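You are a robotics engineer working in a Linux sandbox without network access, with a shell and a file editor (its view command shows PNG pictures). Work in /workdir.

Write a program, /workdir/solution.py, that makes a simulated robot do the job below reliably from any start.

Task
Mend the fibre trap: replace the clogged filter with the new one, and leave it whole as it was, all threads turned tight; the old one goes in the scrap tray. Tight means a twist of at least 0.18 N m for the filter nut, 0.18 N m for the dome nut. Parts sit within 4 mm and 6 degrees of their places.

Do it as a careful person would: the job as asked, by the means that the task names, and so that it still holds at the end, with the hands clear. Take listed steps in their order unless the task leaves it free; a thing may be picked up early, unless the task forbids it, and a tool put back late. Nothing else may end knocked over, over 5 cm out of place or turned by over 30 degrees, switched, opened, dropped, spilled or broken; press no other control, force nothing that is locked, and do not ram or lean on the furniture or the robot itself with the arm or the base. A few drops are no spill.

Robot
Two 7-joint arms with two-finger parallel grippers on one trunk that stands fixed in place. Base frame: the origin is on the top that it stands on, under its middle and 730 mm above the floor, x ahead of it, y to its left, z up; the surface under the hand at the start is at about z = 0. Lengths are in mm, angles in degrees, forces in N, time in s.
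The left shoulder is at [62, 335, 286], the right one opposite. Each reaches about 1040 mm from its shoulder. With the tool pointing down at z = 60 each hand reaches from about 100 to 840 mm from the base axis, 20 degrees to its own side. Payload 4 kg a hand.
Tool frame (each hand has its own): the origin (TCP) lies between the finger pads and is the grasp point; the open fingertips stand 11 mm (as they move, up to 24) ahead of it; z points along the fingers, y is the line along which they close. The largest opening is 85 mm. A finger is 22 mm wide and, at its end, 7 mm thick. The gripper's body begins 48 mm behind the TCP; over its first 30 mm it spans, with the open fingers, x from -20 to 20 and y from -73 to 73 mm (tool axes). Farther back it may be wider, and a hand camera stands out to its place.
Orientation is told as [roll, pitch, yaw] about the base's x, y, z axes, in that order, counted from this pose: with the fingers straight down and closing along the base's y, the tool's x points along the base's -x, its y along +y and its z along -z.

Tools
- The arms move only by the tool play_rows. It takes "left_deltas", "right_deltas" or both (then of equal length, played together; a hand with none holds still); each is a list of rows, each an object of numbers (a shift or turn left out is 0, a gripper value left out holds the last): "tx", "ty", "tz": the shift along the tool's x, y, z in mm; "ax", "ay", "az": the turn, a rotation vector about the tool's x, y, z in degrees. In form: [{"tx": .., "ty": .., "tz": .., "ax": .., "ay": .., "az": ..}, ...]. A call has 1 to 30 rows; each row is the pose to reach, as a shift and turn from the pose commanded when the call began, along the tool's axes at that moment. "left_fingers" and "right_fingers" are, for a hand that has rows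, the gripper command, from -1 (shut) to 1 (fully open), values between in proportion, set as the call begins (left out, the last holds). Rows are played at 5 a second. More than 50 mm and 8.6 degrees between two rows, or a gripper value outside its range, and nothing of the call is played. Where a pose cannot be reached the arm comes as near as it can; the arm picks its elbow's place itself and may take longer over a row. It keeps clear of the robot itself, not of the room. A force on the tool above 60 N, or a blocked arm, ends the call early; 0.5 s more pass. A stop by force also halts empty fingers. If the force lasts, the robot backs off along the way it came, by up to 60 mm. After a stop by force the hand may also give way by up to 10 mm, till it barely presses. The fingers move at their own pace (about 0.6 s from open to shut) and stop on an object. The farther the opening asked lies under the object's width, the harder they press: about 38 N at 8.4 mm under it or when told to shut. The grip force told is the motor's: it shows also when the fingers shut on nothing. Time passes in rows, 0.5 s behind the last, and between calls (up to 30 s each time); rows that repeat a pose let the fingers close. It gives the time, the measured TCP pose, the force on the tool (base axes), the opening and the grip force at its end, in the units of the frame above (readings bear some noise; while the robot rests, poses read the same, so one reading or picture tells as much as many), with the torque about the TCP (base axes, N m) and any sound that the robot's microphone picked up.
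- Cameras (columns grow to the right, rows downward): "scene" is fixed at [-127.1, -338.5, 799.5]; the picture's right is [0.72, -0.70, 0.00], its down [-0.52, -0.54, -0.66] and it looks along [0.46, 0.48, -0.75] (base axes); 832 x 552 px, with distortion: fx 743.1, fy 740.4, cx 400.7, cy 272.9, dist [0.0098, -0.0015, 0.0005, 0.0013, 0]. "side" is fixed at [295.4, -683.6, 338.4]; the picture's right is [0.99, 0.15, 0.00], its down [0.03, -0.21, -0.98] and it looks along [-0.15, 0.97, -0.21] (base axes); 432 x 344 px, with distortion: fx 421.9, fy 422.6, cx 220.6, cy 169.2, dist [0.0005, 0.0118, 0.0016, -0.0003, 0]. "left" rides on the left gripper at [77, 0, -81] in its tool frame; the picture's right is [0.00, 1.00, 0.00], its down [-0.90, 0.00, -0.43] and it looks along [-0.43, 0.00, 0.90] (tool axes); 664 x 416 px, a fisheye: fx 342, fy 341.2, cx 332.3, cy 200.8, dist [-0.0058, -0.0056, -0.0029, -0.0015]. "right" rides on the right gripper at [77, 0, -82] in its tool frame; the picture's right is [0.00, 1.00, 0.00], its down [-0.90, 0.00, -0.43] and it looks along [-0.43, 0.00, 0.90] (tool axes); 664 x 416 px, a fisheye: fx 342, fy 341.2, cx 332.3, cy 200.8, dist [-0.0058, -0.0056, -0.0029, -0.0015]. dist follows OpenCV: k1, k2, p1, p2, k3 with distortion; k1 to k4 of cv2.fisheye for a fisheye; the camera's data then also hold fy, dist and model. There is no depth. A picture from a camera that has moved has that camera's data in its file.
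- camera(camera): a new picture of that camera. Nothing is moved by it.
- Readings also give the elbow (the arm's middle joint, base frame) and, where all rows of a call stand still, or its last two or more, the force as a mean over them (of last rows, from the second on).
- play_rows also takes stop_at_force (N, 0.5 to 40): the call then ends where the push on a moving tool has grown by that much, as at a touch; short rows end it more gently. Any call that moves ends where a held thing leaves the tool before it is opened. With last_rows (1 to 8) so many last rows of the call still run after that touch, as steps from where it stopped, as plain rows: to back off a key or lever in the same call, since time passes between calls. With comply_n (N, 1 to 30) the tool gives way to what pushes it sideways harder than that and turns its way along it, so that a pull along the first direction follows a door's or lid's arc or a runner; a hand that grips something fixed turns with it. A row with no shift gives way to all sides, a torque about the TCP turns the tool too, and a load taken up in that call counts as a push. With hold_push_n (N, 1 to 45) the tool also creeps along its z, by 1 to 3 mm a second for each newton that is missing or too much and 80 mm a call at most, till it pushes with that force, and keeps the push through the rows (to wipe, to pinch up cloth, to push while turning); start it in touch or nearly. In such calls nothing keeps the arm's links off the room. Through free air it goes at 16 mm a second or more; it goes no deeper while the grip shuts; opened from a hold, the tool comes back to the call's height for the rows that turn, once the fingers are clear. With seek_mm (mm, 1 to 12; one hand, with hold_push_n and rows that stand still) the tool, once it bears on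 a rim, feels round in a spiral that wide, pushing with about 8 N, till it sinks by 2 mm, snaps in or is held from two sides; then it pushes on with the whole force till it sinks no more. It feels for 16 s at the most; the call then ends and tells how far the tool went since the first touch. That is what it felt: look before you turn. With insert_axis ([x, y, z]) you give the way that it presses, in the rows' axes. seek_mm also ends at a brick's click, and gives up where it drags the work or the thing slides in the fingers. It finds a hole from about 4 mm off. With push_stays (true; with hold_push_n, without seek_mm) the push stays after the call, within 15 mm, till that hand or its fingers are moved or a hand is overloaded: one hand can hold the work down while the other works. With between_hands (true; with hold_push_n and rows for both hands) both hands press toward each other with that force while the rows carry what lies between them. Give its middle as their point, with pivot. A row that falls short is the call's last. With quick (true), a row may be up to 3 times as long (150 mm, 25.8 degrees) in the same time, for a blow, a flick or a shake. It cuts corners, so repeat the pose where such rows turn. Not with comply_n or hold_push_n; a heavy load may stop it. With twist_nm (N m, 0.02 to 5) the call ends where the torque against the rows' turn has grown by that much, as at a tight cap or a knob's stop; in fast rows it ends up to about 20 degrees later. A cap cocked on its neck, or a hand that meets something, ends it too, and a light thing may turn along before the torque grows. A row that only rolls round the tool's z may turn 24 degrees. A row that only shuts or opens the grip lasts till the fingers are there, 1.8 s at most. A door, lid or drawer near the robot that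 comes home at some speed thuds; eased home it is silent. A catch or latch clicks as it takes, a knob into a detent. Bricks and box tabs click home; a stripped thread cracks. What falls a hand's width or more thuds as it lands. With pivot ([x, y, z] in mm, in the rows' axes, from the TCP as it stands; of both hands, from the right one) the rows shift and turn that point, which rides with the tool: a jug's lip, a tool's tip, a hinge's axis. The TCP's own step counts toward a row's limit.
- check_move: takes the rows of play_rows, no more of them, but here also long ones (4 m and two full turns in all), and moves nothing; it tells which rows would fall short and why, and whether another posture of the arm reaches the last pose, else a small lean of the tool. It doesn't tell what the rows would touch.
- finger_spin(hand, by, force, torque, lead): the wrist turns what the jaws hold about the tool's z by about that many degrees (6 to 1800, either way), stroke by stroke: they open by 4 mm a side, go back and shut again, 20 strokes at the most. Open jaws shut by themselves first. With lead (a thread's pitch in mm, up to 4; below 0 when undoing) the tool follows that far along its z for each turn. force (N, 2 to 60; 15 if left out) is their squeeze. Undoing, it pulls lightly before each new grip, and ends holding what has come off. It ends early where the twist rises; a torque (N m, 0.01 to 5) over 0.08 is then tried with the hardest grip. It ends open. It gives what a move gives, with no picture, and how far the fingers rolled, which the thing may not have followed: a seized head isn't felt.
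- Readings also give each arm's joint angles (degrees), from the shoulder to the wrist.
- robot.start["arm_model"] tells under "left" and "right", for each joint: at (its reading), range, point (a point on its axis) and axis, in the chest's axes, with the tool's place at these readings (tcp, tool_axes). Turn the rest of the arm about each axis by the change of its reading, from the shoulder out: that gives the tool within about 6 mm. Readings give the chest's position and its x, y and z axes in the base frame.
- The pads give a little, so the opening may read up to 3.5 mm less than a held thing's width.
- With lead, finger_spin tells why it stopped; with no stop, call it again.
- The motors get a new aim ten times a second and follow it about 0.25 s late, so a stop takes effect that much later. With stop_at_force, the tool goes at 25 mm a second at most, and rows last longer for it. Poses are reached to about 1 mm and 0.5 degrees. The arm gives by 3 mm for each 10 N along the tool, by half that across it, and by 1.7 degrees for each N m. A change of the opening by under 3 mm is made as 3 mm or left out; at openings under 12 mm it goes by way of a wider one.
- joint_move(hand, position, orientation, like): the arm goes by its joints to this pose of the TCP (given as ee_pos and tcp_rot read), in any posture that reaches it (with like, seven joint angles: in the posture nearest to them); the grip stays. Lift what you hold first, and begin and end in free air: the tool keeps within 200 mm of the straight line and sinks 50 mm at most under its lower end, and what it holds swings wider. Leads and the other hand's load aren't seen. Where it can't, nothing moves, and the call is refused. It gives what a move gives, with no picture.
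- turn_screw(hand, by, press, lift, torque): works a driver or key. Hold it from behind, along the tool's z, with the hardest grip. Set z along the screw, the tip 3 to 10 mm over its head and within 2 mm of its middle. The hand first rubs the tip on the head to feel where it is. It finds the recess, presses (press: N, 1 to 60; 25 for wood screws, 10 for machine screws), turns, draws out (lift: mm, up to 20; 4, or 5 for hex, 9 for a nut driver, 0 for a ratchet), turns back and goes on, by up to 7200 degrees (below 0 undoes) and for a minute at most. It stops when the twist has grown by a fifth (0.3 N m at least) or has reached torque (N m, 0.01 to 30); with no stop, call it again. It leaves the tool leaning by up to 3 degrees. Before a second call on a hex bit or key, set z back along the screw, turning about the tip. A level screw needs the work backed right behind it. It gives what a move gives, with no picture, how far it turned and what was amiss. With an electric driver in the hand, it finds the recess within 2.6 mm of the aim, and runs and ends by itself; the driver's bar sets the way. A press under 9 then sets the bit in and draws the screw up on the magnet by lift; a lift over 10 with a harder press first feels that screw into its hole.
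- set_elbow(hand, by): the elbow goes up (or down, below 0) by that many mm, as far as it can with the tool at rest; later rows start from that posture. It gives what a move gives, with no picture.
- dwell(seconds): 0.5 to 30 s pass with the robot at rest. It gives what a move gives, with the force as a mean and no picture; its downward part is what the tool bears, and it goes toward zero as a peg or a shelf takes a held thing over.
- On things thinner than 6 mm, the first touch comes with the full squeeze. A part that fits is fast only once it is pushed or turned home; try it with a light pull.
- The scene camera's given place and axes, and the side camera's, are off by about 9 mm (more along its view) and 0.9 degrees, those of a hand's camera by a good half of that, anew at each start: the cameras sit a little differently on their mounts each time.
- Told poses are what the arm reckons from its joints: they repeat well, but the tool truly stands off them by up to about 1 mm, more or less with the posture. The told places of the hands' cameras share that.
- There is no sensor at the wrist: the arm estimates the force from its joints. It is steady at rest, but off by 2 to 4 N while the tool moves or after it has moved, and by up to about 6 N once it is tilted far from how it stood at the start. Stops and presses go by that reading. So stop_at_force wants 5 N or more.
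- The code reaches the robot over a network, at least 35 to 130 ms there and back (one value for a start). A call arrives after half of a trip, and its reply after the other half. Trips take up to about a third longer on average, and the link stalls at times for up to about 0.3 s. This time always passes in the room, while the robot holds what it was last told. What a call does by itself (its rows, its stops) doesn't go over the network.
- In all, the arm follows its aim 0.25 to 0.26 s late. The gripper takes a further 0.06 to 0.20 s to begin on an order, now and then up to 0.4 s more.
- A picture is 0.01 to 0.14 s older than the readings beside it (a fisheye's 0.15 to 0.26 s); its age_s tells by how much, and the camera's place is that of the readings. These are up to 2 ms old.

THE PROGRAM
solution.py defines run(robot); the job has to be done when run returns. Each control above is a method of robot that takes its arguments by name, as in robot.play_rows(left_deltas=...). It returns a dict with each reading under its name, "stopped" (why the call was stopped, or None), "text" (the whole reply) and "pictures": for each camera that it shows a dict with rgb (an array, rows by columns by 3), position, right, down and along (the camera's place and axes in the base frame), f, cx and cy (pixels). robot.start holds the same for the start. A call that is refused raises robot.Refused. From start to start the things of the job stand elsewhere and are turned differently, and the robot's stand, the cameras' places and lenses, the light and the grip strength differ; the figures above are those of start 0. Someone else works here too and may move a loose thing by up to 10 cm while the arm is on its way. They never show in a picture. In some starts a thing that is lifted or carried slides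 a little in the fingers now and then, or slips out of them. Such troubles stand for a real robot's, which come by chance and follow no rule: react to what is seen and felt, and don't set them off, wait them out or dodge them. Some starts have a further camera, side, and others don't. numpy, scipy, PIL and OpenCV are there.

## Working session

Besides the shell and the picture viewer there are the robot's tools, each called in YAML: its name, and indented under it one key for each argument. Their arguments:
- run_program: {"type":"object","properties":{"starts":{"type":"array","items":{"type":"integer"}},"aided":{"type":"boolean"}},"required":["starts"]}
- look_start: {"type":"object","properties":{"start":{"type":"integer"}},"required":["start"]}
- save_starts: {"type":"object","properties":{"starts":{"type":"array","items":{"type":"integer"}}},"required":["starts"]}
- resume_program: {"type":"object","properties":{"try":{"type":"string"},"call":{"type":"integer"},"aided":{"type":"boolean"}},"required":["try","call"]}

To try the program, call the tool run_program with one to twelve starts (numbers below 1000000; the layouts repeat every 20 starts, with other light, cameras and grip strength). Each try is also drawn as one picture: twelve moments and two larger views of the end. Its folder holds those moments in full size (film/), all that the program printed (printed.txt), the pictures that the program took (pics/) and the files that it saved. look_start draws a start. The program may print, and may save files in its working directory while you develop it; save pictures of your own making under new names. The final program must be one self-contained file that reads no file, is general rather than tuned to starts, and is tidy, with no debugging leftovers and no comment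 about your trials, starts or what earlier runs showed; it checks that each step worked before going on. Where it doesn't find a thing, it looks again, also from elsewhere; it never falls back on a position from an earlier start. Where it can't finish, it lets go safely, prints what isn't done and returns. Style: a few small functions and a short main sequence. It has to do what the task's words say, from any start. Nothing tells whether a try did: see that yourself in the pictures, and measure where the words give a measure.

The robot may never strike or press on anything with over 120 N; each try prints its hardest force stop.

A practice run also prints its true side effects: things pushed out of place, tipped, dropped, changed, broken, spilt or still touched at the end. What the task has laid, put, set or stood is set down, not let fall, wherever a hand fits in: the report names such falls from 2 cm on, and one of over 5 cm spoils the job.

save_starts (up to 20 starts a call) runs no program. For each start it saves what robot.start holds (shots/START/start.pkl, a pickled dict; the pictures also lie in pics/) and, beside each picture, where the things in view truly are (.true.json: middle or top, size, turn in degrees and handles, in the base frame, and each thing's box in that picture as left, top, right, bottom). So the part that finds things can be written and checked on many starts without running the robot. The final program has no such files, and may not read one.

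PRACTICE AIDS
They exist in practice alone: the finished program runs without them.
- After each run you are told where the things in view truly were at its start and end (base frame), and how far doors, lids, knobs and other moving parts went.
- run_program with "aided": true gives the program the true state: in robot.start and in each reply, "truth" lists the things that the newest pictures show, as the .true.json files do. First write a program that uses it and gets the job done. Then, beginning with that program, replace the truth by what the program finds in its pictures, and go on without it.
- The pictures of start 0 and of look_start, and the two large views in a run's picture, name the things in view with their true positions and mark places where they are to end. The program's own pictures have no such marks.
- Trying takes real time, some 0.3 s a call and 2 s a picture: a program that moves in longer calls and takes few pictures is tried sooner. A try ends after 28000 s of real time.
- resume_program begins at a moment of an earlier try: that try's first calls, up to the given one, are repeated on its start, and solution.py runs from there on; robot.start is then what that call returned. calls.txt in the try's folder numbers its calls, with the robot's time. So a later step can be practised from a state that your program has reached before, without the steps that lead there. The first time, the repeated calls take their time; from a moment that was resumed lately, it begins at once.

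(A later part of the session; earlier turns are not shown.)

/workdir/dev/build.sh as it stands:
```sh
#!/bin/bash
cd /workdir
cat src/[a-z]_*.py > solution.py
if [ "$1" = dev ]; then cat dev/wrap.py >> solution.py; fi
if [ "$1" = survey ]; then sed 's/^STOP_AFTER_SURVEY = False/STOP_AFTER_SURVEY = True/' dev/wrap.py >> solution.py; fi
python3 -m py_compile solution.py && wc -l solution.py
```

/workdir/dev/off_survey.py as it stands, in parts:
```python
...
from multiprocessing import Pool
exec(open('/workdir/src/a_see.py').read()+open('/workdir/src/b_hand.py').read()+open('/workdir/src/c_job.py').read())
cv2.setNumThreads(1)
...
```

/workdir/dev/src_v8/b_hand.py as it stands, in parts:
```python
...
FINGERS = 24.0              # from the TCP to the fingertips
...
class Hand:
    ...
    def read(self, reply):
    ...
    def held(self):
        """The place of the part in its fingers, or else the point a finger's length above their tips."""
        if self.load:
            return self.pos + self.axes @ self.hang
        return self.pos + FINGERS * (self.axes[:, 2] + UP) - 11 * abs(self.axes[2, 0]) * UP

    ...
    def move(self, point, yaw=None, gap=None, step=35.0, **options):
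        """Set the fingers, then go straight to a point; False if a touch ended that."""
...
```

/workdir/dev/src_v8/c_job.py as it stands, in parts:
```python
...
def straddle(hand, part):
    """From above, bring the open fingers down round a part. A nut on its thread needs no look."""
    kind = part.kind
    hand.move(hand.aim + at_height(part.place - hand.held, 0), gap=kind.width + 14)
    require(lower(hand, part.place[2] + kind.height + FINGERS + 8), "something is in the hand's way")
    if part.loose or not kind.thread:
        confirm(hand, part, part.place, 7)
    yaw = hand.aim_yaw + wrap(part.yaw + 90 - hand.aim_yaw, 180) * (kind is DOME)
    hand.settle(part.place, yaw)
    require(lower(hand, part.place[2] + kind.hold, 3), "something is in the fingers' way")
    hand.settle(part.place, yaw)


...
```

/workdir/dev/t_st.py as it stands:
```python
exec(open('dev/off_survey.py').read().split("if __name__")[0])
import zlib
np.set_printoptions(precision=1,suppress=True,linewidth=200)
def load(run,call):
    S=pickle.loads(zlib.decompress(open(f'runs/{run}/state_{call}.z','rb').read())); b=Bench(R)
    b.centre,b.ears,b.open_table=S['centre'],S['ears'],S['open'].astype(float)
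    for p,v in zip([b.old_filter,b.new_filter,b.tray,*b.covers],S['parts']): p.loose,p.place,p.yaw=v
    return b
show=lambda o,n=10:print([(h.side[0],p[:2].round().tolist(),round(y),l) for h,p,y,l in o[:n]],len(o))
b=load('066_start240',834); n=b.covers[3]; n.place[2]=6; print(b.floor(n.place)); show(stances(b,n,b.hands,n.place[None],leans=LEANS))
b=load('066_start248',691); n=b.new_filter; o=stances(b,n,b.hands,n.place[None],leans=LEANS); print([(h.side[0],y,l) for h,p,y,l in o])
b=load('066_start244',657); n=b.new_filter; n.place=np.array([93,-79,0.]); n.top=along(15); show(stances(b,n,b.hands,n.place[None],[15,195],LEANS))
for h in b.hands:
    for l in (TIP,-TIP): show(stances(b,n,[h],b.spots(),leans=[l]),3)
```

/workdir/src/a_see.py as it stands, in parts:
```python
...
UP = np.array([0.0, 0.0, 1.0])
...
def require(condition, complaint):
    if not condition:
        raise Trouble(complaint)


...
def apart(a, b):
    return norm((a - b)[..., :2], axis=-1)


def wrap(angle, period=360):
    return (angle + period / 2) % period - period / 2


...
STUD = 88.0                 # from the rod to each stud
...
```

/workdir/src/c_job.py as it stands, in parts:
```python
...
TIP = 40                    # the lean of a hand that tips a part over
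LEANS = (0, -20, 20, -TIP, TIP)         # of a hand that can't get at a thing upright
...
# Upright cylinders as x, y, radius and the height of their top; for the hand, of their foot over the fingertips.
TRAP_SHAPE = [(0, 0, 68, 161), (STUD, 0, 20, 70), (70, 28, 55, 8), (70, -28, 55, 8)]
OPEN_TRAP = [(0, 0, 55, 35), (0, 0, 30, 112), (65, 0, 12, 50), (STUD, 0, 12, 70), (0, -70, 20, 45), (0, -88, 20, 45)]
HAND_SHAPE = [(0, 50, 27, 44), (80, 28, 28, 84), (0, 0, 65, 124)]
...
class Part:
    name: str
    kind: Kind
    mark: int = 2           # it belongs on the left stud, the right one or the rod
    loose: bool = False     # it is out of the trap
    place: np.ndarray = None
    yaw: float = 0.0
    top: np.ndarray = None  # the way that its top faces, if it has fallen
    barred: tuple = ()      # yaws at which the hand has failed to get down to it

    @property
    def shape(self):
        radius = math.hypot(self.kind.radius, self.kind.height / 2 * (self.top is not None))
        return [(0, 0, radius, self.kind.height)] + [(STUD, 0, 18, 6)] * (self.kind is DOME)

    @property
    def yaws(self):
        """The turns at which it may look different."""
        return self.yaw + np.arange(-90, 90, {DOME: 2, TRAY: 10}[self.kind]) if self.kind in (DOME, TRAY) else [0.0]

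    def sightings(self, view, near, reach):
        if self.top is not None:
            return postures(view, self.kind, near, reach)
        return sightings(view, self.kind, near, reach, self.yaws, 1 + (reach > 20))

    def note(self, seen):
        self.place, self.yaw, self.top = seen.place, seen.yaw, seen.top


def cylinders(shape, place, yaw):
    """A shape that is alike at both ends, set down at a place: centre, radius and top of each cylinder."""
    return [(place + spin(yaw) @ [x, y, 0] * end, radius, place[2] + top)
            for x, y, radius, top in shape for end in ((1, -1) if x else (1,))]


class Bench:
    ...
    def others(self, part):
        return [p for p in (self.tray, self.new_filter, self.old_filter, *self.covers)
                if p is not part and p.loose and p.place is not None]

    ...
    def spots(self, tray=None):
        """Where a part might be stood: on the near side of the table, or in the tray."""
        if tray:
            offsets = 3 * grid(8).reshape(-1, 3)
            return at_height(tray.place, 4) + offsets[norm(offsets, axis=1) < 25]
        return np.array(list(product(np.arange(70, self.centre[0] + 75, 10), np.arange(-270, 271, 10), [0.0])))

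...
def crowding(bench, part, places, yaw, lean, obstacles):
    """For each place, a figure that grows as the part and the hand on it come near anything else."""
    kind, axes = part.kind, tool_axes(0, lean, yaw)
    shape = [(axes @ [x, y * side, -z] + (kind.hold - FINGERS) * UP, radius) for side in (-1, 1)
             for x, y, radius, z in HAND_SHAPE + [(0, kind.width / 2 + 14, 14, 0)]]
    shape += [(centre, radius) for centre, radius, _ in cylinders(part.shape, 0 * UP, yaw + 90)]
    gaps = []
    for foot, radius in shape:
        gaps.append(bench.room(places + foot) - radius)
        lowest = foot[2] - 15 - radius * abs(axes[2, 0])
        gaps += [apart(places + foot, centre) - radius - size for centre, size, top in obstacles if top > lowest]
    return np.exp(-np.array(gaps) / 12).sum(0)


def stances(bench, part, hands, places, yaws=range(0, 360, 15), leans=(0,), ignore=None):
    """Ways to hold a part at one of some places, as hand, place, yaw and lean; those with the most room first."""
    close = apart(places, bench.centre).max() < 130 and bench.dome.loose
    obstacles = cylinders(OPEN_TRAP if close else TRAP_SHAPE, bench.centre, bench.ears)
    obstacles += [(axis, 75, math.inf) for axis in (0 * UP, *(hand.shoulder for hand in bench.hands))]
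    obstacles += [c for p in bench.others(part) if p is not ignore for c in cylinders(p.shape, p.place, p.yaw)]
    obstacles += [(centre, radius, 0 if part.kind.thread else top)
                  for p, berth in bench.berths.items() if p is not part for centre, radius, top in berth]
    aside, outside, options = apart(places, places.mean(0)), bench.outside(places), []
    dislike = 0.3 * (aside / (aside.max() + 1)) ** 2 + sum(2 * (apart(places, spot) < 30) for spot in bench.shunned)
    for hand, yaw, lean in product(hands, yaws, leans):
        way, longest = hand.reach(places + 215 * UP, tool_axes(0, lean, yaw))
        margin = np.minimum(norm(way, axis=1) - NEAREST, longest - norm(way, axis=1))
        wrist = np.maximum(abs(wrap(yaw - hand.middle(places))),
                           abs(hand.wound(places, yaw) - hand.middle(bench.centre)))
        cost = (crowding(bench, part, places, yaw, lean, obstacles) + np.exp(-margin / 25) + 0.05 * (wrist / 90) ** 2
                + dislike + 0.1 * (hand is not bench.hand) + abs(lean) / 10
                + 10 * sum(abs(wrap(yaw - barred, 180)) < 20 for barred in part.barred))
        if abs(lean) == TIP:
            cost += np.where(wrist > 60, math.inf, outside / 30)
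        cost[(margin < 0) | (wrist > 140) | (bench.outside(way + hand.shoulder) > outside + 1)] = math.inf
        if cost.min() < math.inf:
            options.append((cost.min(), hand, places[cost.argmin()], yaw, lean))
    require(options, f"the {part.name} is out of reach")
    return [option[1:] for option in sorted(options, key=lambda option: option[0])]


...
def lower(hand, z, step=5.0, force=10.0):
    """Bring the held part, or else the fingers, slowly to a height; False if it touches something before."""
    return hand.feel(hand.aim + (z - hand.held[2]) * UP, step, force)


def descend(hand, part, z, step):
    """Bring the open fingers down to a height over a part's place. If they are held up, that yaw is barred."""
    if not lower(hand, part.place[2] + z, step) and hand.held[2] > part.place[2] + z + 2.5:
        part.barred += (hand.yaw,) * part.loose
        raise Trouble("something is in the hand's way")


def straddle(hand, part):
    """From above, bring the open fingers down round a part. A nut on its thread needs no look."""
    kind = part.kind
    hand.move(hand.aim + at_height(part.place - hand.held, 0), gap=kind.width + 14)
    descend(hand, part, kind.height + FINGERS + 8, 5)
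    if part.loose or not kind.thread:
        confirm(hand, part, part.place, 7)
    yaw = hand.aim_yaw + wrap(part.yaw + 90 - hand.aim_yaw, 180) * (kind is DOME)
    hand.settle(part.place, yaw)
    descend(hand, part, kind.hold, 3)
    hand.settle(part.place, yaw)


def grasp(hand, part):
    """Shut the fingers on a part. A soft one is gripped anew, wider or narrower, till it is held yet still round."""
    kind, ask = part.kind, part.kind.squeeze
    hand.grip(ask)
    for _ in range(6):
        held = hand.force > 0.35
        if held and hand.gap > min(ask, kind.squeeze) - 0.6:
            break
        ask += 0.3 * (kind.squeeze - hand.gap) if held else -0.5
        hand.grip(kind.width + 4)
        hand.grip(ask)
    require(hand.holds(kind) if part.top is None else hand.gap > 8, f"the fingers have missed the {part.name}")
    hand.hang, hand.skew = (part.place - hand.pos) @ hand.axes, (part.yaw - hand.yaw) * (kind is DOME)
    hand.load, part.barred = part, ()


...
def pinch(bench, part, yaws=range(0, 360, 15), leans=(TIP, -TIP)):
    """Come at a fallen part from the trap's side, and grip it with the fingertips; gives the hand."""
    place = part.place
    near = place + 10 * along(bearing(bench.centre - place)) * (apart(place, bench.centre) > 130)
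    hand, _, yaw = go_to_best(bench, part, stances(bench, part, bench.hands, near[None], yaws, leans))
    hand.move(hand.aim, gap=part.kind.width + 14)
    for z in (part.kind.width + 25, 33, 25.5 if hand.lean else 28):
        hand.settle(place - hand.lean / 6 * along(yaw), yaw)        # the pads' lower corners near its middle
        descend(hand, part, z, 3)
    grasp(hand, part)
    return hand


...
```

```bash
cd /workdir; f=runs/068_start244/log.txt; sed -n '/^>> lift right new filter @374/,$p' $f | grep -E '^(>>|!!|==|<< go|Trace|  File)|\||see NEW_FILTER confirm' | cut -c1-170; python3 - <<'E'
p='src/c_job.py'
s=open(p).read()
def rep(a,b):
    global s
    assert s.count(a)==1,(a,s.count(a))
    s=s.replace(a,b)
a=s.index('def descend('); b=s.index('def straddle(')
s=s[:a]+s[b:]
rep('''    descend(hand, part, kind.height + FINGERS + 8, 5)
''','''    part.tried += (hand.yaw,) * part.loose
    require(lower(hand, part.place[2] + kind.height + FINGERS + 8), "something is in the hand's way")
''')
rep('''    descend(hand, part, kind.hold, 3)
''','''    require(lower(hand, part.place[2] + kind.hold, 3), "something is in the fingers' way")
''')
rep('''        descend(hand, part, z, 3)
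''','''        require(lower(hand, place[2] + z, 3) or hand.held[2] < place[2] + 28, "something is in the fingers' way")
''')
rep('''    hand.move(hand.aim, gap=part.kind.width + 14)
    for z in''','''    hand.move(hand.aim, gap=part.kind.width + 14)
    part.tried += (yaw,)
    for z in''')
rep("hand.load, part.barred = part, ()","hand.load, part.tried = part, ()")
rep("    barred: tuple = ()      # yaws at which the hand has failed to get down to it\n","    tried: tuple = ()       # yaws at which the hand has come for it in vain\n")
rep("+ 10 * sum(abs(wrap(yaw - barred, 180)) < 20 for barred in part.barred))","+ 2 * sum(abs(wrap(yaw - tried, 180)) < 25 for tried in part.tried))")
rep('''    def note(self, seen):
''','''    def note(self, seen):
        if self.tried and apart(seen.place, self.place) > 15:
            self.tried = ()
''')
rep('''    shape = [(axes @ [x, y * side, -z] + (kind.hold - FINGERS) * UP, radius) for side in (-1, 1)
             for x, y, radius, z in HAND_SHAPE + [(0, kind.width / 2 + 14, 14, 0)]]
''','''    tips = (kind.hold - FINGERS if part.top is None else 4) * UP
    shape = [(tips + axes @ [x, y * side, -z], radius) for side in (-1, 1)
             for x, y, radius, z in HAND_SHAPE + [(0, kind.width / 2 + 14, 14, 0)]]
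    shape.append((kind.height * UP + axes @ [30, 0, -45], 12))      # the camera's line of sight to it
''')
rep('''    close = apart(places, bench.centre).max() < 130 and bench.dome.loose
    obstacles = cylinders(OPEN_TRAP if close else TRAP_SHAPE, bench.centre, bench.ears)
''','''    tight = bench.dome.loose and (part.top is not None or apart(places, bench.centre).max() < 130)
    obstacles = cylinders(OPEN_TRAP + PLATE * (len(places) > 1) if tight else TRAP_SHAPE, bench.centre, bench.ears)
''')
rep('''TRAP_SHAPE = [(0, 0, 68, 161), (STUD, 0, 20, 70), (70, 28, 55, 8), (70, -28, 55, 8)]
''','''PLATE = [(70, 28, 55, 8), (70, -28, 55, 8)]
TRAP_SHAPE = [(0, 0, 68, 161), (STUD, 0, 20, 70), *PLATE]
''')
open(p,'w').write(s)
E
awk 'length>120' src/*.py; cat >> dev/t_st.py <<'E'
print()
def cost(b,n,o):
    obst=cylinders(OPEN_TRAP,b.centre,b.ears)+[(a,75,math.inf) for a in (0*UP,*(h.shoulder for h in b.hands))]+[c for p in b.others(n) for c in cylinders(p.shape,p.place,p.yaw)]
    return [(h.side[0],p[:2].round().tolist(),round(y),l,round(float(crowding(b,n,p[None],y,l,obst)[0]),1)) for h,p,y,l in o[:4]]
for h in b.hands:
    for l in (TIP,-TIP): print(cost(b,n,stances(b,n,[h],b.spots(),leans=[l])))
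n=b.covers[3]; n.place=np.array([300,-190,0.]); print(cost(b,n,stances(b,n,b.hands,n.place[None],leans=LEANS)))
n.tried=(90,); print(cost(b,n,stances(b,n,b.hands,n.place[None],leans=LEANS)))
n.tried=(); print(cost(b,n,stances(b,n,b.hands[1:],b.spots())))
E
python3 dev/t_st.py
```

```text
>> lift right new filter @374
>> set_down . right @377
<< go_to_best . new filter [[right [ 110. -220.    0.] 270 -40]] = [right [ 110. -220.    0.] 270] cpu 0.0
      | stopped in row 16 (right hand): the force on the tool changed by as much as was asked; the commanded pose now lies on the row's line, as far along as the tool got
   see NEW_FILTER confirm r 8 [ 109.58 -218.18   -0.  ] yaw 0.0 q 0.79 d [-0.71  1.83 -0.  ] err [ 0.58  0.82 -0.  ] tyaw -81.0 tilt 0
>> approach . new filter [left right] [0] @400
      | left hand would fall short: row 8 (row 8: the arm would meet the other arm; short by 134.0 mm and 0.0 degrees; another posture of the arm reaches the last pose)
<< go_to_best . new filter [[left [ 109.58 -218.18   -0.  ] 225 0]] = [left [ 109.58 -218.18   -0.  ] 210] cpu 0.0
>> straddle left new filter @415
   see NEW_FILTER confirm r 8 [ 113.11 -224.95   -0.  ] yaw 0.0 q 0.02 d [ 3.07 -6.24 -0.  ] err [  8.11 -62.95  -0.  ] tyaw -81.0 tilt 0
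!! straddle the new filter is not where it should be @420
!! refit the new filter is not where it should be @420
>> recover . @420
>> refit . new filter @422
>> approach . new filter [left right] [0] @422
<< go_to_best . new filter [[left [ 110.04 -218.71   -0.  ] 225 -20]] = [left [ 110.04 -218.71   -0.  ] 225] cpu 0.0
<< go_to_best . new filter [[left [ 104.55 -162.07   -0.  ] 150 0]] = [left [ 104.55 -162.07   -0.  ] 150] cpu 0.0
>> straddle left new filter @438
   see NEW_FILTER confirm r 8 [ 103.75 -161.87   -0.  ] yaw 0.0 q 0.68 d [-0.98  0.4  -0.  ] err [-1.25  0.13 -0.  ] tyaw -81.0 tilt 0
>> lift left new filter @451
>> insert . left @458
      | stopped in row 17 (left hand): the force on the tool changed by as much as was asked; the commanded pose now lies on the row's line, as far along as the tool got
   see NEW_FILTER confirm r 8 [237.4  -20.22  14.  ] yaw 0.0 q 0.77 d [ 0.15 -0.76 -0.  ] err [-0.6  -0.22 -0.  ] tyaw -145.0 tilt 0
6.0
[('r', [270.0, 123.0], 225, 0), ('l', [270.0, 123.0], 225, 0), ('r', [270.0, 123.0], 240, 0), ('l', [270.0, 123.0], 240, 0), ('r', [270.0, 123.0], 210, 0), ('r', [270.0, 123.0], 240, -20), ('l', [270.0, 123.0], 210, 0), ('l', [270.0, 123.0], 240, -20), ('r', [270.0, 123.0], 225, -20), ('l', [270.0, 123.0], 225, -20)] 105
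[('r', 270, -40), ('r', 255, -40), ('l', 90, 40), ('l', 75, 40), ('l', 60, 40), ('l', 60, 20), ('l', 345, 0), ('l', 45, 20), ('l', 0, 0), ('l', 75, 20), ('l', 15, 0), ('l', 210, -20), ('l', 60, 0), ('l', 30, 20), ('l', 195, 0), ('l', 90, 20), ('l', 180, 0), ('l', 45, 0), ('l', 210, 0), ('l', 30, 0), ('l', 15, 20), ('l', 195, -20), ('l', 75, 0), ('l', 0, 20), ('l', 180, -20), ('l', 165, 0), ('l', 345, 20), ('l', 165, -20), ('l', 90, 0), ('l', 120, 0), ('l', 150, 0), ('l', 135, 0), ('l', 105, 0), ('l', 150, -20), ('l', 120, -20), ('l', 135, -20)]
[('l', [93.0, -79.0], 195, 0), ('l', [93.0, -79.0], 15, 20), ('r', [93.0, -79.0], 15, 20), ('l', [93.0, -79.0], 195, -20), ('r', [93.0, -79.0], 195, -20), ('l', [93.0, -79.0], 15, 0)] 6
[('l', [70.0, -210.0], 75, 40), ('l', [80.0, -210.0], 90, 40), ('l', [70.0, -210.0], 60, 40)] 7
[('l', [70.0, -90.0], 105, -40), ('l', [70.0, -90.0], 120, -40), ('l', [70.0, -90.0], 135, -40)] 8
[('r', [110.0, 80.0], 300, 40), ('r', [310.0, 160.0], 285, 40), ('r', [310.0, 150.0], 270, 40)] 7
[('r', [70.0, -220.0], 270, -40), ('r', [70.0, -210.0], 255, -40), ('r', [70.0, -220.0], 240, -40)] 8

[('l', [70.0, -210.0], 75, 40, 5.0), ('l', [80.0, -210.0], 90, 40, 5.5), ('l', [70.0, -210.0], 60, 40, 6.1), ('l', [190.0, -270.0], 105, 40, 17.5)]
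[('l', [70.0, -90.0], 105, -40, 5.5), ('l', [70.0, -90.0], 120, -40, 6.9), ('l', [70.0, -90.0], 135, -40, 7.4), ('l', [90.0, -60.0], 90, -40, 11.2)]
[('r', [110.0, 80.0], 300, 40, 23.9), ('r', [310.0, 160.0], 285, 40, 38.6), ('r', [310.0, 150.0], 270, 40, 42.4), ('r', [310.0, 150.0], 255, 40, 66.8)]
[('r', [70.0, -220.0], 270, -40, 5.2), ('r', [70.0, -210.0], 255, -40, 5.1), ('r', [70.0, -220.0], 240, -40, 6.1), ('r', [70.0, -220.0], 225, -40, 7.5)]
[('l', [300.0, -190.0], 345, 0, 7.7), ('l', [300.0, -190.0], 180, 20, 6.1), ('r', [300.0, -190.0], 345, 0, 7.7), ('l', [300.0, -190.0], 45, 0, 8.2)]
[('l', [300.0, -190.0], 345, 0, 7.7), ('l', [300.0, -190.0], 180, 20, 6.1), ('r', [300.0, -190.0], 345, 0, 7.7), ('l', [300.0, -190.0], 45, 0, 8.2)]
[('r', [310.0, 110.0], 240, 0, 3.9), ('r', [310.0, 110.0], 255, 0, 3.5), ('r', [170.0, 220.0], 210, 0, 6.6), ('r', [170.0, 220.0], 225, 0, 6.7)]
```

```bash
cd /workdir; dev/build.sh; cp solution.py dev/final_v9.py; rm -rf dev/src_v9; cp -r src dev/src_v9; diff dev/final_v8.py solution.py | grep '^>' | cut -c1-125
```

```text
1252 solution.py
> def pleat_outline():
>     """The folds and the ends of a filter that lies on its side."""
>     folds = [[x, y, 32, 0, 1, 0, False] for x in range(-27, 28, 3) for y in range(-16, 17, 4)]
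>     return np.vstack([folds, both_ends([[x, y, 32, 1, 0, 0, False] for x in (30, 32, 34) for y in range(-16, 17, 2)])])
> 
> 
>     solids: tuple = ()      # of a part that can be righted after a fall: radius, ends and shade of its cylinders
> FILTER_SOLIDS = ((20, (-30, 30), 90), (22, (-34, -30), 255), (22, (30, 34), 255), (22, [-34], 130), (22, [34], 130),
>                  (12, [-34.1], 0), (12, [34.1], 0))
> NUT_SOLIDS = ((7, (-7, 0), 255), (3.35, [-7], 0), (3.35, [7], 0))
>                 radius=13, height=14, seat=56, entry=70, hold=28, width=25, thread=6,
>                 solids=((12.2, (-3, 7), 255), *NUT_SOLIDS))
>                   radius=14, height=14, seat=98, entry=112, hold=28, width=27, thread=6,
>                   solids=((13.2, (-3, 7), 255), *NUT_SOLIDS))
> OLD_FILTER = Kind(FILTER_OUTLINE, ("dull", 14, 20), radius=22, height=68, seat=14, entry=30, hold=61, width=44,
>                   solids=FILTER_SOLIDS)
> PLEATS = Kind(pleat_outline(), (), radius=41, height=32)
>     """A part with its top facing some way, as the flat figure on the table that a view would show of it."""
>     middle, half = (kind.height if top[2] else kind.width) / 2 * UP, 70 + 2 * kind.height
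>     mask = np.zeros(2 * [2 * half + 1], np.uint8)
>     for radius, ends, shade in sorted(kind.solids, key=lambda solid: -abs(np.mean(solid[1]) - top @ (eye - middle))):
>         cv2.fillConvexPoly(mask, cv2.convexHull((2 * flat + half).round().astype(np.int32)), shade)
>     normals /= norm(normals, axis=1, keepdims=True) + 1e-9
>     return replace(kind, outline=np.c_[grid(half)[edge] / 2, normals, 0 * normals], paint=())
> 
> 
> def best_figures(view, kind, rough, near, reach, tops):
>     """At each rough sighting, or else at a place, the way up in which a part fits best there."""
>     for place in [seen.place for seen in rough if seen.quality > 0.2] if reach > 20 else [near]:
>         options = [replace(sight(view, figure(view, kind, place, top), place, 11), top=top) for top in tops]
>         yield max(options, key=lambda seen: seen.quality)
>     """Sightings of a nut or filter that may lie any way up, rated to compare with those of standing parts."""
>     if kind.thread:
>         rough, tops = sightings(view, kind, near, reach, count=4), [UP, -UP, *map(along, range(0, 360, 10))]
>         return [replace(s, quality=s.quality - 0.1) for s in best_figures(view, kind, rough, near, reach, tops)]
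>     standing = sightings(view, replace(kind, paint=("black", 0, 9)), near, reach, count=1 + (reach > 20))
>     rough = sightings(view, replace(PLEATS, paint=(kind.paint[0], 0, 16)), near, reach, range(0, 180, 10), 6)
>     lying = best_figures(view, kind, rough, near, reach, [*map(along, range(0, 180, 6))])
>     return [replace(s, top=UP) for s in standing] + [replace(s, quality=s.quality + 0.1) for s in lying]
> TIP = 40                    # the lean of a hand that tips a part over
> LEANS = (0, -20, 20, -TIP, TIP)         # of a hand that can't get at a thing upright
> PLATE = [(70, 28, 55, 8), (70, -28, 55, 8)]
> TRAP_SHAPE = [(0, 0, 68, 161), (STUD, 0, 20, 70), *PLATE]
> OPEN_TRAP = [(0, 0, 55, 35), (0, 0, 30, 112), (65, 0, 12, 50), (STUD, 0, 12, 70), (0, -70, 20, 45), (0, -88, 20, 45)]
>     top: np.ndarray = None  # the way that its top faces, if it has fallen
>     tried: tuple = ()       # yaws at which the hand has come for it in vain
>         radius = math.hypot(self.kind.radius, self.kind.height / 2 * (self.top is not None))
>         return [(0, 0, radius, self.kind.height)] + [(STUD, 0, 18, 6)] * (self.kind is DOME)
>         if self.tried and apart(seen.place, self.place) > 15:
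>             self.tried = ()
>     def floor(self, place):
>         """The height of what a fallen part lies on there: the trap's plate, or else the table."""
>         return 6.0 * all(abs((place - self.centre) @ spin(self.ears))[:2] < [104, 67])
> 
>     tips = (kind.hold - FINGERS if part.top is None else 4) * UP
>     shape = [(tips + axes @ [x, y * side, -z], radius) for side in (-1, 1)
>     shape.append((kind.height * UP + axes @ [30, 0, -45], 12))      # the camera's line of sight to it
>     tight = bench.dome.loose and (part.top is not None or apart(places, bench.centre).max() < 130)
>     obstacles = cylinders(OPEN_TRAP + PLATE * (len(places) > 1) if tight else TRAP_SHAPE, bench.centre, bench.ears)
>                 + dislike + 0.1 * (hand is not bench.hand) + abs(lean) / 10
>                 + 2 * sum(abs(wrap(yaw - tried, 180)) < 25 for tried in part.tried))
>     seen = max(part.sightings(hand.look(), place, 8), key=lambda seen: seen.quality)
>     part.tried += (hand.yaw,) * part.loose
>     hand.load, part.tried = part, ()
> def touch_down(bench, hand, place, yaw):
>     """Lower the held part, whichever way up it is, till it touches the table."""
>     size = hand.load.kind.height / 2
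>     lower(hand, size + 28)
>     require_down(bench, hand, place, size + 18)
> 
> 
> def lay_down(bench, hand, lean):
>     """Take the held part to a free spot, and let go of it there with the hand leaning so."""
>     touch_down(bench, hand, *go_to_spot(bench, hand, lean))
> def pinch(bench, part, yaws=range(0, 360, 15), leans=(TIP, -TIP)):
>     """Come at a fallen part from the trap's side, and grip it with the fingertips; gives the hand."""
>     place = part.place
>     near = place + 10 * along(bearing(bench.centre - place)) * (apart(place, bench.centre) > 130)
>     hand, _, yaw = go_to_best(bench, part, stances(bench, part, bench.hands, near[None], yaws, leans))
>     hand.move(hand.aim, gap=part.kind.width + 14)
>     part.tried += (yaw,)
>     for z in (part.kind.width + 25, 33, 25.5 if hand.lean else 28):
>         require(lower(hand, place[2] + z, 3) or hand.held[2] < place[2] + 28, "something is in the fingers' way")
>     grasp(hand, part)
> def stand_up(bench, part):
>     """Lay a fallen filter where the hand has room to lean, grip it anew leaning one way, and tip it the other."""
>     hand = pinch(bench, part, bearing(part.top) + [0, 180], LEANS)
>     options = stances(bench, part, [hand], bench.spots(), leans=[TIP])
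>     _, place, yaw = go_to_best(bench, part, [(*option[:3], hand.lean) for option in options])
>     touch_down(bench, hand, place, yaw)
>     part.place, part.top, hand.load, hand.lean = place, along(yaw), None, TIP
>     hand.grip(part.kind.width + 6)
>     require(hand.feel(at_height(place, 33)), "something is in the hand's way")
>     grasp(hand, part)
>     lay_down(bench, hand, -TIP)
> 
> 
> def set_upright(bench, part):
>     """Take a close look at a nut or filter that has fallen, and turn it till it stands."""
>     kind = part.kind
>     if kind.thread and any(apart(part.place, hand.shoulder) < 150 for hand in bench.hands):
>         draw_out(bench, part)
>         part.place = at_height(part.place, bench.floor(part.place))
>         hand = approach(bench, part, bench.hands)
>         hand.move(hand.aim + at_height(part.place - hand.held, 0), gap=kind.width + 14)
>         lower(hand, kind.height + 46)
>         confirm(hand, part, part.place, 7)
>         if part.top[2] > 0:
>             part.top = None
>         (turn_over if kind.thread else stand_up)(bench, part)
>     raise Trouble(f"the {part.name} does not stand upright")
>     if part.top is not None:
>         set_upright(bench, part)
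>     part.place, part.top = at_height(hand.held, 0), UP if part.loose and part.kind.solids else None
```

run_program:
  starts: [240,248,250,252,253,254,255,257,258,259,264,266]

```text
start 240: the program ran to its end; ended at 2510 s after 1192 calls; force stops 0; side effects: none; picture: runs/069_start240/film.png
truly, at the start (base frame, mm): new filter middle [295.0, -162.0, 34.0], turned 53.0 degrees; foam sleeve middle [237.0, 30.0, 51.0], turned -90.0 degrees; filter lid middle [237.0, 30.0, 92.0], turned -90.0 degrees; trap dome middle [237.0, 30.0, 106.0], turned -90.0 degrees; filter nut middle [237.0, 30.0, 105.0], turned -90.0 degrees; dome nut middle [237.0, 118.0, 63.0], turned -90.0 degrees; dome nut middle [237.0, -58.0, 63.0], turned -90.0 degrees; scrap tray top [336.0, 334.0, 4.0], turned -105.0 degrees; fibre trap leaflet middle [483.0, -1.0, 133.0], turned -90.0 degrees; scrap tray middle [336.0, 334.0, 15.0], turned -105.0 degrees; clamp bar middle [247.0, -327.0, 21.0], turned 0.0 degrees
truly, at the end (base frame, mm): new filter middle [237.0, 31.0, 48.0], turned 9.0 degrees; foam sleeve middle [236.0, 32.0, 50.0], turned -89.0 degrees; filter lid middle [237.0, 30.0, 91.0], turned -91.0 degrees; trap dome middle [237.0, 29.0, 106.0], turned -90.0 degrees; filter nut middle [237.0, 30.0, 105.0], turned -33.0 degrees; dome nut middle [237.0, 118.0, 63.0], turned -14.0 degrees; dome nut middle [237.0, -58.0, 63.0], turned 127.0 degrees; clogged filter middle [356.0, 337.0, 38.0], turned -2.0 degrees; scrap tray top [336.0, 334.0, 4.0], turned -105.0 degrees
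The trap is mended.

start 248: the program ran to its end; ended at 2842 s after 1423 calls; force stops 0; side effects: none; picture: runs/069_start248/film.png
truly, at the start (base frame, mm): new filter middle [74.0, -227.0, 34.0], turned -127.0 degrees; foam sleeve middle [287.0, -70.0, 51.0], turned -90.0 degrees; filter lid middle [287.0, -70.0, 92.0], turned -90.0 degrees; trap dome middle [287.0, -70.0, 106.0], turned -90.0 degrees; filter nut middle [287.0, -70.0, 105.0], turned -90.0 degrees; dome nut middle [287.0, 18.0, 63.0], turned -90.0 degrees; dome nut middle [287.0, -158.0, 63.0], turned -90.0 degrees; scrap tray top [296.0, 233.0, 4.0], turned -86.0 degrees; fibre trap leaflet middle [551.0, -107.0, 133.0], turned -92.0 degrees; clamp bar middle [297.0, -427.0, 21.0], turned 0.0 degrees; scrap tray middle [296.0, 233.0, 15.0], turned -86.0 degrees; clamp bar middle [297.0, -475.0, 21.0], turned 0.0 degrees; strip holder middle [297.0, -493.0, 9.0], turned -90.0 degrees; heating strip middle [297.0, -520.0, 19.0], turned 0.0 degrees; insulating bar middle [297.0, -562.0, 25.0], turned 0.0 degrees
truly, at the end (base frame, mm): new filter middle [287.0, -70.0, 48.0], turned 98.0 degrees; foam sleeve middle [288.0, -70.0, 51.0], turned -88.0 degrees; filter lid middle [287.0, -70.0, 91.0], turned 157.0 degrees; trap dome middle [288.0, -70.0, 106.0], turned -90.0 degrees; filter nut middle [287.0, -70.0, 105.0], turned 111.0 degrees; dome nut middle [287.0, 18.0, 63.0], turned -33.0 degrees; dome nut middle [287.0, -158.0, 63.0], turned -32.0 degrees; clogged filter middle [296.0, 231.0, 38.0], turned -107.0 degrees; scrap tray top [296.0, 233.0, 4.0], turned -86.0 degrees
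remove: it slipped out of the fingers
remove: it slipped out of the fingers
The trap is mended.

start 250: the program ran to its end; ended at 2793 s after 1604 calls; force stops 0; side effects: none; picture: runs/069_start250/film.png
truly, at the start (base frame, mm): new filter middle [260.0, -243.0, 34.0], turned 106.0 degrees; foam sleeve middle [237.0, -70.0, 51.0], turned -90.0 degrees; filter lid middle [237.0, -70.0, 92.0], turned -90.0 degrees; trap dome middle [237.0, -70.0, 106.0], turned -90.0 degrees; filter nut middle [237.0, -70.0, 105.0], turned -90.0 degrees; dome nut middle [237.0, 18.0, 63.0], turned -90.0 degrees; dome nut middle [237.0, -158.0, 63.0], turned -90.0 degrees; scrap tray top [412.0, 206.0, 4.0], turned -117.0 degrees; fibre trap leaflet middle [456.0, -146.0, 133.0], turned -99.0 degrees; scrap tray middle [412.0, 206.0, 15.0], turned -117.0 degrees; clamp bar middle [247.0, -427.0, 21.0], turned 0.0 degrees; clamp bar middle [247.0, -475.0, 21.0], turned 0.0 degrees; strip holder middle [247.0, -493.0, 9.0], turned -90.0 degrees; heating strip middle [247.0, -520.0, 19.0], turned 0.0 degrees
truly, at the end (base frame, mm): new filter middle [237.0, -70.0, 48.0], turned 92.0 degrees; foam sleeve middle [237.0, -68.0, 51.0], turned -90.0 degrees; filter lid middle [238.0, -70.0, 91.0], turned -90.0 degrees; trap dome middle [238.0, -69.0, 106.0], turned -90.0 degrees; filter nut middle [237.0, -70.0, 105.0], turned -108.0 degrees; dome nut middle [68.0, 150.0, 7.0], turned -76.0 degrees; dome nut middle [365.0, -97.0, 7.0], turned -53.0 degrees; clogged filter middle [414.0, 208.0, 38.0], turned -21.0 degrees; scrap tray top [412.0, 206.0, 4.0], turned -117.0 degrees
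refit: the right dome nut is not where it should be
refit: the fingers have missed the right dome nut
refit: the right dome nut is not where it should be
refit: the fingers have missed the right dome nut
refit: it slipped out of the fingers
refit: the right dome nut is not where it should be
refit: the fingers have missed the right dome nut
refit: the right dome nut is not where it should be
Not done: refit the right dome nut, refit the left dome nut

start 252: the program ran to its end; ended at 1114 s after 439 calls; force stops 0; side effects: none; picture: runs/069_start252/film.png
truly, at the start (base frame, mm): new filter middle [414.0, -201.0, 34.0], turned 3.0 degrees; foam sleeve middle [287.0, -20.0, 51.0], turned -90.0 degrees; filter lid middle [287.0, -20.0, 92.0], turned -90.0 degrees; trap dome middle [287.0, -20.0, 106.0], turned -90.0 degrees; filter nut middle [287.0, -20.0, 105.0], turned -90.0 degrees; dome nut middle [287.0, 68.0, 63.0], turned -90.0 degrees; dome nut middle [287.0, -108.0, 63.0], turned -90.0 degrees; scrap tray top [221.0, 202.0, 4.0], turned -29.0 degrees; fibre trap leaflet middle [506.0, 74.0, 133.0], turned -77.0 degrees; scrap tray middle [221.0, 202.0, 15.0], turned -29.0 degrees; clamp bar middle [297.0, -377.0, 21.0], turned 0.0 degrees; clamp bar middle [297.0, -425.0, 21.0], turned 0.0 degrees
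truly, at the end (base frame, mm): new filter middle [414.0, -201.0, 34.0], turned 3.0 degrees; foam sleeve middle [286.0, -20.0, 51.0], turned -89.0 degrees; filter lid middle [286.0, -20.0, 92.0], turned -80.0 degrees; trap dome middle [260.0, -11.0, 112.0], turned -89.0 degrees; filter nut middle [287.0, -20.0, 105.0], turned -90.0 degrees; dome nut middle [150.0, 91.0, 7.0], turned -8.0 degrees; dome nut middle [320.0, -230.0, 7.0], turned 62.0 degrees; scrap tray top [221.0, 202.0, 4.0], turned -29.0 degrees
remove: it slipped out of the fingers
remove: the dome is not to be seen
remove: something is in the hand's way
remove: something is in the hand's way
remove: something is in the hand's way
remove: something is in the hand's way
remove: something is in the hand's way
remove: something is in the hand's way
remove: something is in the hand's way
remove: something is in the hand's way
Not done: remove the filter nut, remove the lid, remove the sleeve, scrap the clogged filter, refit the new filter, refit the sleeve, refit the lid, refit the filter nut, refit the dome, refit the right dome nut, refit the left dome nut

start 253: the program ran to its end; ended at 2527 s after 1248 calls; force stops 0; side effects: none; picture: runs/069_start253/film.png
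truly, at the start (base frame, mm): new filter middle [92.0, 63.0, 34.0], turned 32.0 degrees; foam sleeve middle [237.0, 30.0, 51.0], turned -90.0 degrees; filter lid middle [237.0, 30.0, 92.0], turned -90.0 degrees; trap dome middle [237.0, 30.0, 106.0], turned -90.0 degrees; filter nut middle [237.0, 30.0, 105.0], turned -90.0 degrees; dome nut middle [237.0, 118.0, 63.0], turned -90.0 degrees; dome nut middle [237.0, -58.0, 63.0], turned -90.0 degrees; scrap tray top [251.0, 265.0, 4.0], turned 50.0 degrees; fibre trap leaflet middle [490.0, -46.0, 133.0], turned -81.0 degrees; scrap tray middle [251.0, 265.0, 15.0], turned 50.0 degrees
truly, at the end (base frame, mm): new filter middle [236.0, 30.0, 48.0], turned 73.0 degrees; foam sleeve middle [237.0, 30.0, 51.0], turned -75.0 degrees; filter lid middle [236.0, 30.0, 91.0], turned -90.0 degrees; trap dome middle [238.0, 29.0, 106.0], turned -90.0 degrees; filter nut middle [237.0, 30.0, 105.0], turned 124.0 degrees; dome nut middle [237.0, 118.0, 63.0], turned -47.0 degrees; dome nut middle [237.0, -58.0, 63.0], turned -8.0 degrees; clogged filter middle [251.0, 259.0, 38.0], turned -121.0 degrees; scrap tray top [251.0, 265.0, 4.0], turned 50.0 degrees
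The trap is mended.

start 254: the program ran to its end; ended at 2663 s after 1314 calls; force stops 0; side effects: none; picture: runs/069_start254/film.png
truly, at the start (base frame, mm): new filter middle [161.0, -261.0, 34.0], turned -92.0 degrees; foam sleeve middle [237.0, 30.0, 51.0], turned -90.0 degrees; filter lid middle [237.0, 30.0, 92.0], turned -90.0 degrees; trap dome middle [237.0, 30.0, 106.0], turned -90.0 degrees; filter nut middle [237.0, 30.0, 105.0], turned -90.0 degrees; dome nut middle [237.0, 118.0, 63.0], turned -90.0 degrees; dome nut middle [237.0, -58.0, 63.0], turned -90.0 degrees; scrap tray top [325.0, 294.0, 4.0], turned -69.0 degrees; scrap tray middle [325.0, 294.0, 15.0], turned -69.0 degrees; fibre trap leaflet middle [493.0, -34.0, 133.0], turned -91.0 degrees; clamp bar middle [247.0, -327.0, 21.0], turned 0.0 degrees; clamp bar middle [247.0, -375.0, 21.0], turned 0.0 degrees
truly, at the end (base frame, mm): new filter middle [238.0, 29.0, 48.0], turned -3.0 degrees; foam sleeve middle [237.0, 29.0, 51.0], turned -75.0 degrees; filter lid middle [237.0, 30.0, 91.0], turned -92.0 degrees; trap dome middle [238.0, 30.0, 106.0], turned -90.0 degrees; filter nut middle [237.0, 30.0, 105.0], turned -125.0 degrees; dome nut middle [237.0, 118.0, 63.0], turned -28.0 degrees; dome nut middle [237.0, -58.0, 63.0], turned -40.0 degrees; clogged filter middle [345.0, 293.0, 38.0], turned -2.0 degrees; scrap tray top [325.0, 294.0, 4.0], turned -69.0 degrees
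refit: the lid is not where it should be
The trap is mended.

start 255: the program ran to its end; ended at 1104 s after 441 calls; force stops 0; side effects: none; picture: runs/069_start255/film.png
truly, at the start (base frame, mm): new filter middle [186.0, -209.0, 34.0], turned -8.0 degrees; foam sleeve middle [237.0, 30.0, 51.0], turned -90.0 degrees; filter lid middle [237.0, 30.0, 92.0], turned -90.0 degrees; trap dome middle [237.0, 30.0, 106.0], turned -90.0 degrees; filter nut middle [237.0, 30.0, 105.0], turned -90.0 degrees; dome nut middle [237.0, 118.0, 63.0], turned -90.0 degrees; dome nut middle [237.0, -58.0, 63.0], turned -90.0 degrees; scrap tray top [295.0, 316.0, 4.0], turned -117.0 degrees; fibre trap leaflet middle [503.0, 76.0, 133.0], turned -91.0 degrees; clamp bar middle [247.0, -327.0, 21.0], turned 0.0 degrees; scrap tray middle [295.0, 316.0, 15.0], turned -117.0 degrees; clamp bar middle [247.0, -375.0, 21.0], turned 0.0 degrees; strip holder middle [247.0, -393.0, 9.0], turned -90.0 degrees
truly, at the end (base frame, mm): new filter middle [186.0, -209.0, 34.0], turned -8.0 degrees; foam sleeve middle [238.0, 32.0, 51.0], turned -86.0 degrees; filter lid middle [238.0, 30.0, 92.0], turned -84.0 degrees; trap dome middle [259.0, 35.0, 114.0], turned -77.0 degrees; filter nut middle [237.0, 30.0, 105.0], turned -90.0 degrees; dome nut middle [210.0, 212.0, 7.0], turned -40.0 degrees; dome nut middle [180.0, -129.0, 7.0], turned -22.0 degrees; scrap tray top [295.0, 316.0, 4.0], turned -117.0 degrees
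remove: it slipped out of the fingers
remove: the dome is not to be seen
remove: something is in the hand's way
remove: something is in the hand's way
remove: something is in the hand's way
remove: something is in the hand's way
remove: something is in the hand's way
remove: something is in the hand's way
remove: something is in the hand's way
remove: something is in the hand's way
Not done: remove the filter nut, remove the lid, remove the sleeve, scrap the clogged filter, refit the new filter, refit the sleeve, refit the lid, refit the filter nut, refit the dome, refit the right dome nut, refit the left dome nut

start 257: the program ran to its end; ended at 2431 s after 1182 calls; force stops 0; side effects: none; picture: runs/069_start257/film.png
truly, at the start (base frame, mm): new filter middle [158.0, -144.0, 34.0], turned -40.0 degrees; foam sleeve middle [287.0, 30.0, 51.0], turned -90.0 degrees; filter lid middle [287.0, 30.0, 92.0], turned -90.0 degrees; trap dome middle [287.0, 30.0, 106.0], turned -90.0 degrees; filter nut middle [287.0, 30.0, 105.0], turned -90.0 degrees; dome nut middle [287.0, 118.0, 63.0], turned -90.0 degrees; dome nut middle [287.0, -58.0, 63.0], turned -90.0 degrees; scrap tray top [291.0, 297.0, 4.0], turned -90.0 degrees; fibre trap leaflet middle [568.0, -54.0, 133.0], turned -87.0 degrees; scrap tray middle [291.0, 297.0, 15.0], turned -90.0 degrees; clamp bar middle [297.0, -327.0, 21.0], turned 0.0 degrees
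truly, at the end (base frame, mm): new filter middle [287.0, 30.0, 48.0], turned -82.0 degrees; foam sleeve middle [287.0, 30.0, 51.0], turned -82.0 degrees; filter lid middle [287.0, 30.0, 91.0], turned -113.0 degrees; trap dome middle [287.0, 30.0, 106.0], turned -90.0 degrees; filter nut middle [287.0, 30.0, 105.0], turned 128.0 degrees; dome nut middle [287.0, 118.0, 63.0], turned -20.0 degrees; dome nut middle [287.0, -58.0, 63.0], turned -155.0 degrees; clogged filter middle [285.0, 280.0, 38.0], turned -120.0 degrees; scrap tray top [291.0, 297.0, 4.0], turned -90.0 degrees
The trap is mended.

start 258: the program ran to its end; ended at 2651 s after 1249 calls; force stops 0; side effects: none; picture: runs/069_start258/film.png
truly, at the start (base frame, mm): new filter middle [225.0, -219.0, 34.0], turned 77.0 degrees; foam sleeve middle [287.0, 30.0, 51.0], turned -90.0 degrees; filter lid middle [287.0, 30.0, 92.0], turned -90.0 degrees; trap dome middle [287.0, 30.0, 106.0], turned -90.0 degrees; filter nut middle [287.0, 30.0, 105.0], turned -90.0 degrees; dome nut middle [287.0, 118.0, 63.0], turned -90.0 degrees; dome nut middle [287.0, -58.0, 63.0], turned -90.0 degrees; scrap tray top [245.0, 242.0, 4.0], turned -54.0 degrees; fibre trap leaflet middle [553.0, 35.0, 133.0], turned -90.0 degrees; scrap tray middle [245.0, 242.0, 15.0], turned -54.0 degrees; clamp bar middle [297.0, -327.0, 21.0], turned 0.0 degrees; clamp bar middle [297.0, -375.0, 21.0], turned 0.0 degrees; strip holder middle [297.0, -393.0, 9.0], turned -90.0 degrees; heating strip middle [297.0, -420.0, 19.0], turned 0.0 degrees
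truly, at the end (base frame, mm): new filter middle [287.0, 30.0, 48.0], turned -13.0 degrees; foam sleeve middle [287.0, 31.0, 51.0], turned -88.0 degrees; filter lid middle [287.0, 30.0, 91.0], turned -25.0 degrees; trap dome middle [288.0, 29.0, 106.0], turned -90.0 degrees; filter nut middle [287.0, 30.0, 105.0], turned -163.0 degrees; dome nut middle [287.0, 118.0, 63.0], turned -15.0 degrees; dome nut middle [287.0, -58.0, 63.0], turned -26.0 degrees; clogged filter middle [247.0, 242.0, 38.0], turned -106.0 degrees; scrap tray top [245.0, 242.0, 4.0], turned -54.0 degrees
refit: the lid is not where it should be
The trap is mended.

start 259: the program ran to its end; ended at 2557 s after 1251 calls; force stops 0; side effects: none; picture: runs/069_start259/film.png
truly, at the start (base frame, mm): new filter middle [376.0, -86.0, 34.0], turned -176.0 degrees; foam sleeve middle [337.0, 80.0, 51.0], turned -90.0 degrees; filter lid middle [337.0, 80.0, 92.0], turned -90.0 degrees; trap dome middle [337.0, 80.0, 106.0], turned -90.0 degrees; filter nut middle [337.0, 80.0, 105.0], turned -90.0 degrees; dome nut middle [337.0, 168.0, 63.0], turned -90.0 degrees; dome nut middle [337.0, -8.0, 63.0], turned -90.0 degrees; scrap tray top [485.0, 361.0, 4.0], turned -101.0 degrees; fibre trap leaflet middle [557.0, 23.0, 133.0], turned -98.0 degrees; clamp bar middle [347.0, -277.0, 21.0], turned 0.0 degrees; clamp bar middle [347.0, -325.0, 21.0], turned 0.0 degrees; strip holder middle [347.0, -343.0, 9.0], turned -90.0 degrees; heating strip middle [347.0, -370.0, 19.0], turned 0.0 degrees
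truly, at the end (base frame, mm): new filter middle [337.0, 80.0, 48.0], turned 110.0 degrees; foam sleeve middle [337.0, 81.0, 51.0], turned -91.0 degrees; filter lid middle [337.0, 79.0, 91.0], turned -91.0 degrees; trap dome middle [337.0, 79.0, 106.0], turned -90.0 degrees; filter nut middle [337.0, 80.0, 105.0], turned -114.0 degrees; dome nut middle [337.0, 168.0, 63.0], turned -30.0 degrees; dome nut middle [337.0, -8.0, 63.0], turned -25.0 degrees; clogged filter middle [486.0, 367.0, 38.0], turned 2.0 degrees; scrap tray top [485.0, 361.0, 4.0], turned -101.0 degrees
refit: the dome is not where it should be
The trap is mended.

start 264: the program ran to its end; ended at 2714 s after 1307 calls; force stops 0; side effects: none; picture: runs/069_start264/film.png
truly, at the start (base frame, mm): new filter middle [97.0, -179.0, 34.0], turned -102.0 degrees; foam sleeve middle [237.0, -20.0, 51.0], turned -90.0 degrees; filter lid middle [237.0, -20.0, 92.0], turned -90.0 degrees; trap dome middle [237.0, -20.0, 106.0], turned -90.0 degrees; filter nut middle [237.0, -20.0, 105.0], turned -90.0 degrees; dome nut middle [237.0, 68.0, 63.0], turned -90.0 degrees; dome nut middle [237.0, -108.0, 63.0], turned -90.0 degrees; scrap tray top [265.0, 233.0, 4.0], turned -92.0 degrees; fibre trap leaflet middle [481.0, -76.0, 133.0], turned -98.0 degrees; scrap tray middle [265.0, 233.0, 15.0], turned -92.0 degrees; clamp bar middle [247.0, -377.0, 21.0], turned 0.0 degrees; clamp bar middle [247.0, -425.0, 21.0], turned 0.0 degrees; heating strip middle [247.0, -470.0, 19.0], turned 0.0 degrees; strip holder middle [247.0, -443.0, 9.0], turned -90.0 degrees; insulating bar middle [247.0, -512.0, 25.0], turned 0.0 degrees
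truly, at the end (base frame, mm): new filter middle [237.0, -20.0, 48.0], turned 119.0 degrees; foam sleeve middle [237.0, -20.0, 51.0], turned -87.0 degrees; filter lid middle [237.0, -20.0, 91.0], turned -90.0 degrees; trap dome middle [237.0, -20.0, 106.0], turned -90.0 degrees; filter nut middle [237.0, -20.0, 105.0], turned -152.0 degrees; dome nut middle [237.0, 68.0, 63.0], turned -38.0 degrees; dome nut middle [237.0, -108.0, 63.0], turned -8.0 degrees; clogged filter middle [264.0, 233.0, 38.0], turned -118.0 degrees; scrap tray top [265.0, 233.0, 4.0], turned -92.0 degrees
refit: it slipped out of the fingers
The trap is mended.

start 266: the program ran to its end; ended at 2713 s after 1295 calls; force stops 0; side effects: none; picture: runs/069_start266/film.png
truly, at the start (base frame, mm): new filter middle [62.0, -156.0, 34.0], turned -102.0 degrees; foam sleeve middle [237.0, -70.0, 51.0], turned -90.0 degrees; filter lid middle [237.0, -70.0, 92.0], turned -90.0 degrees; trap dome middle [237.0, -70.0, 106.0], turned -90.0 degrees; filter nut middle [237.0, -70.0, 105.0], turned -90.0 degrees; dome nut middle [237.0, 18.0, 63.0], turned -90.0 degrees; dome nut middle [237.0, -158.0, 63.0], turned -90.0 degrees; scrap tray top [322.0, 246.0, 4.0], turned -67.0 degrees; fibre trap leaflet middle [510.0, -72.0, 133.0], turned -89.0 degrees; scrap tray middle [322.0, 246.0, 15.0], turned -67.0 degrees; clamp bar middle [247.0, -427.0, 21.0], turned 0.0 degrees; clamp bar middle [247.0, -475.0, 21.0], turned 0.0 degrees; strip holder middle [247.0, -493.0, 9.0], turned -90.0 degrees; heating strip middle [247.0, -520.0, 19.0], turned 0.0 degrees
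truly, at the end (base frame, mm): new filter middle [237.0, -71.0, 48.0], turned -157.0 degrees; foam sleeve middle [237.0, -71.0, 51.0], turned -90.0 degrees; filter lid middle [237.0, -70.0, 91.0], turned -89.0 degrees; trap dome middle [238.0, -69.0, 106.0], turned -90.0 degrees; filter nut middle [237.0, -70.0, 105.0], turned 135.0 degrees; dome nut middle [237.0, -158.0, 63.0], turned -21.0 degrees; clogged filter middle [321.0, 242.0, 38.0], turned -105.0 degrees
refit: the left dome nut is not where it should be
The trap is mended.
```

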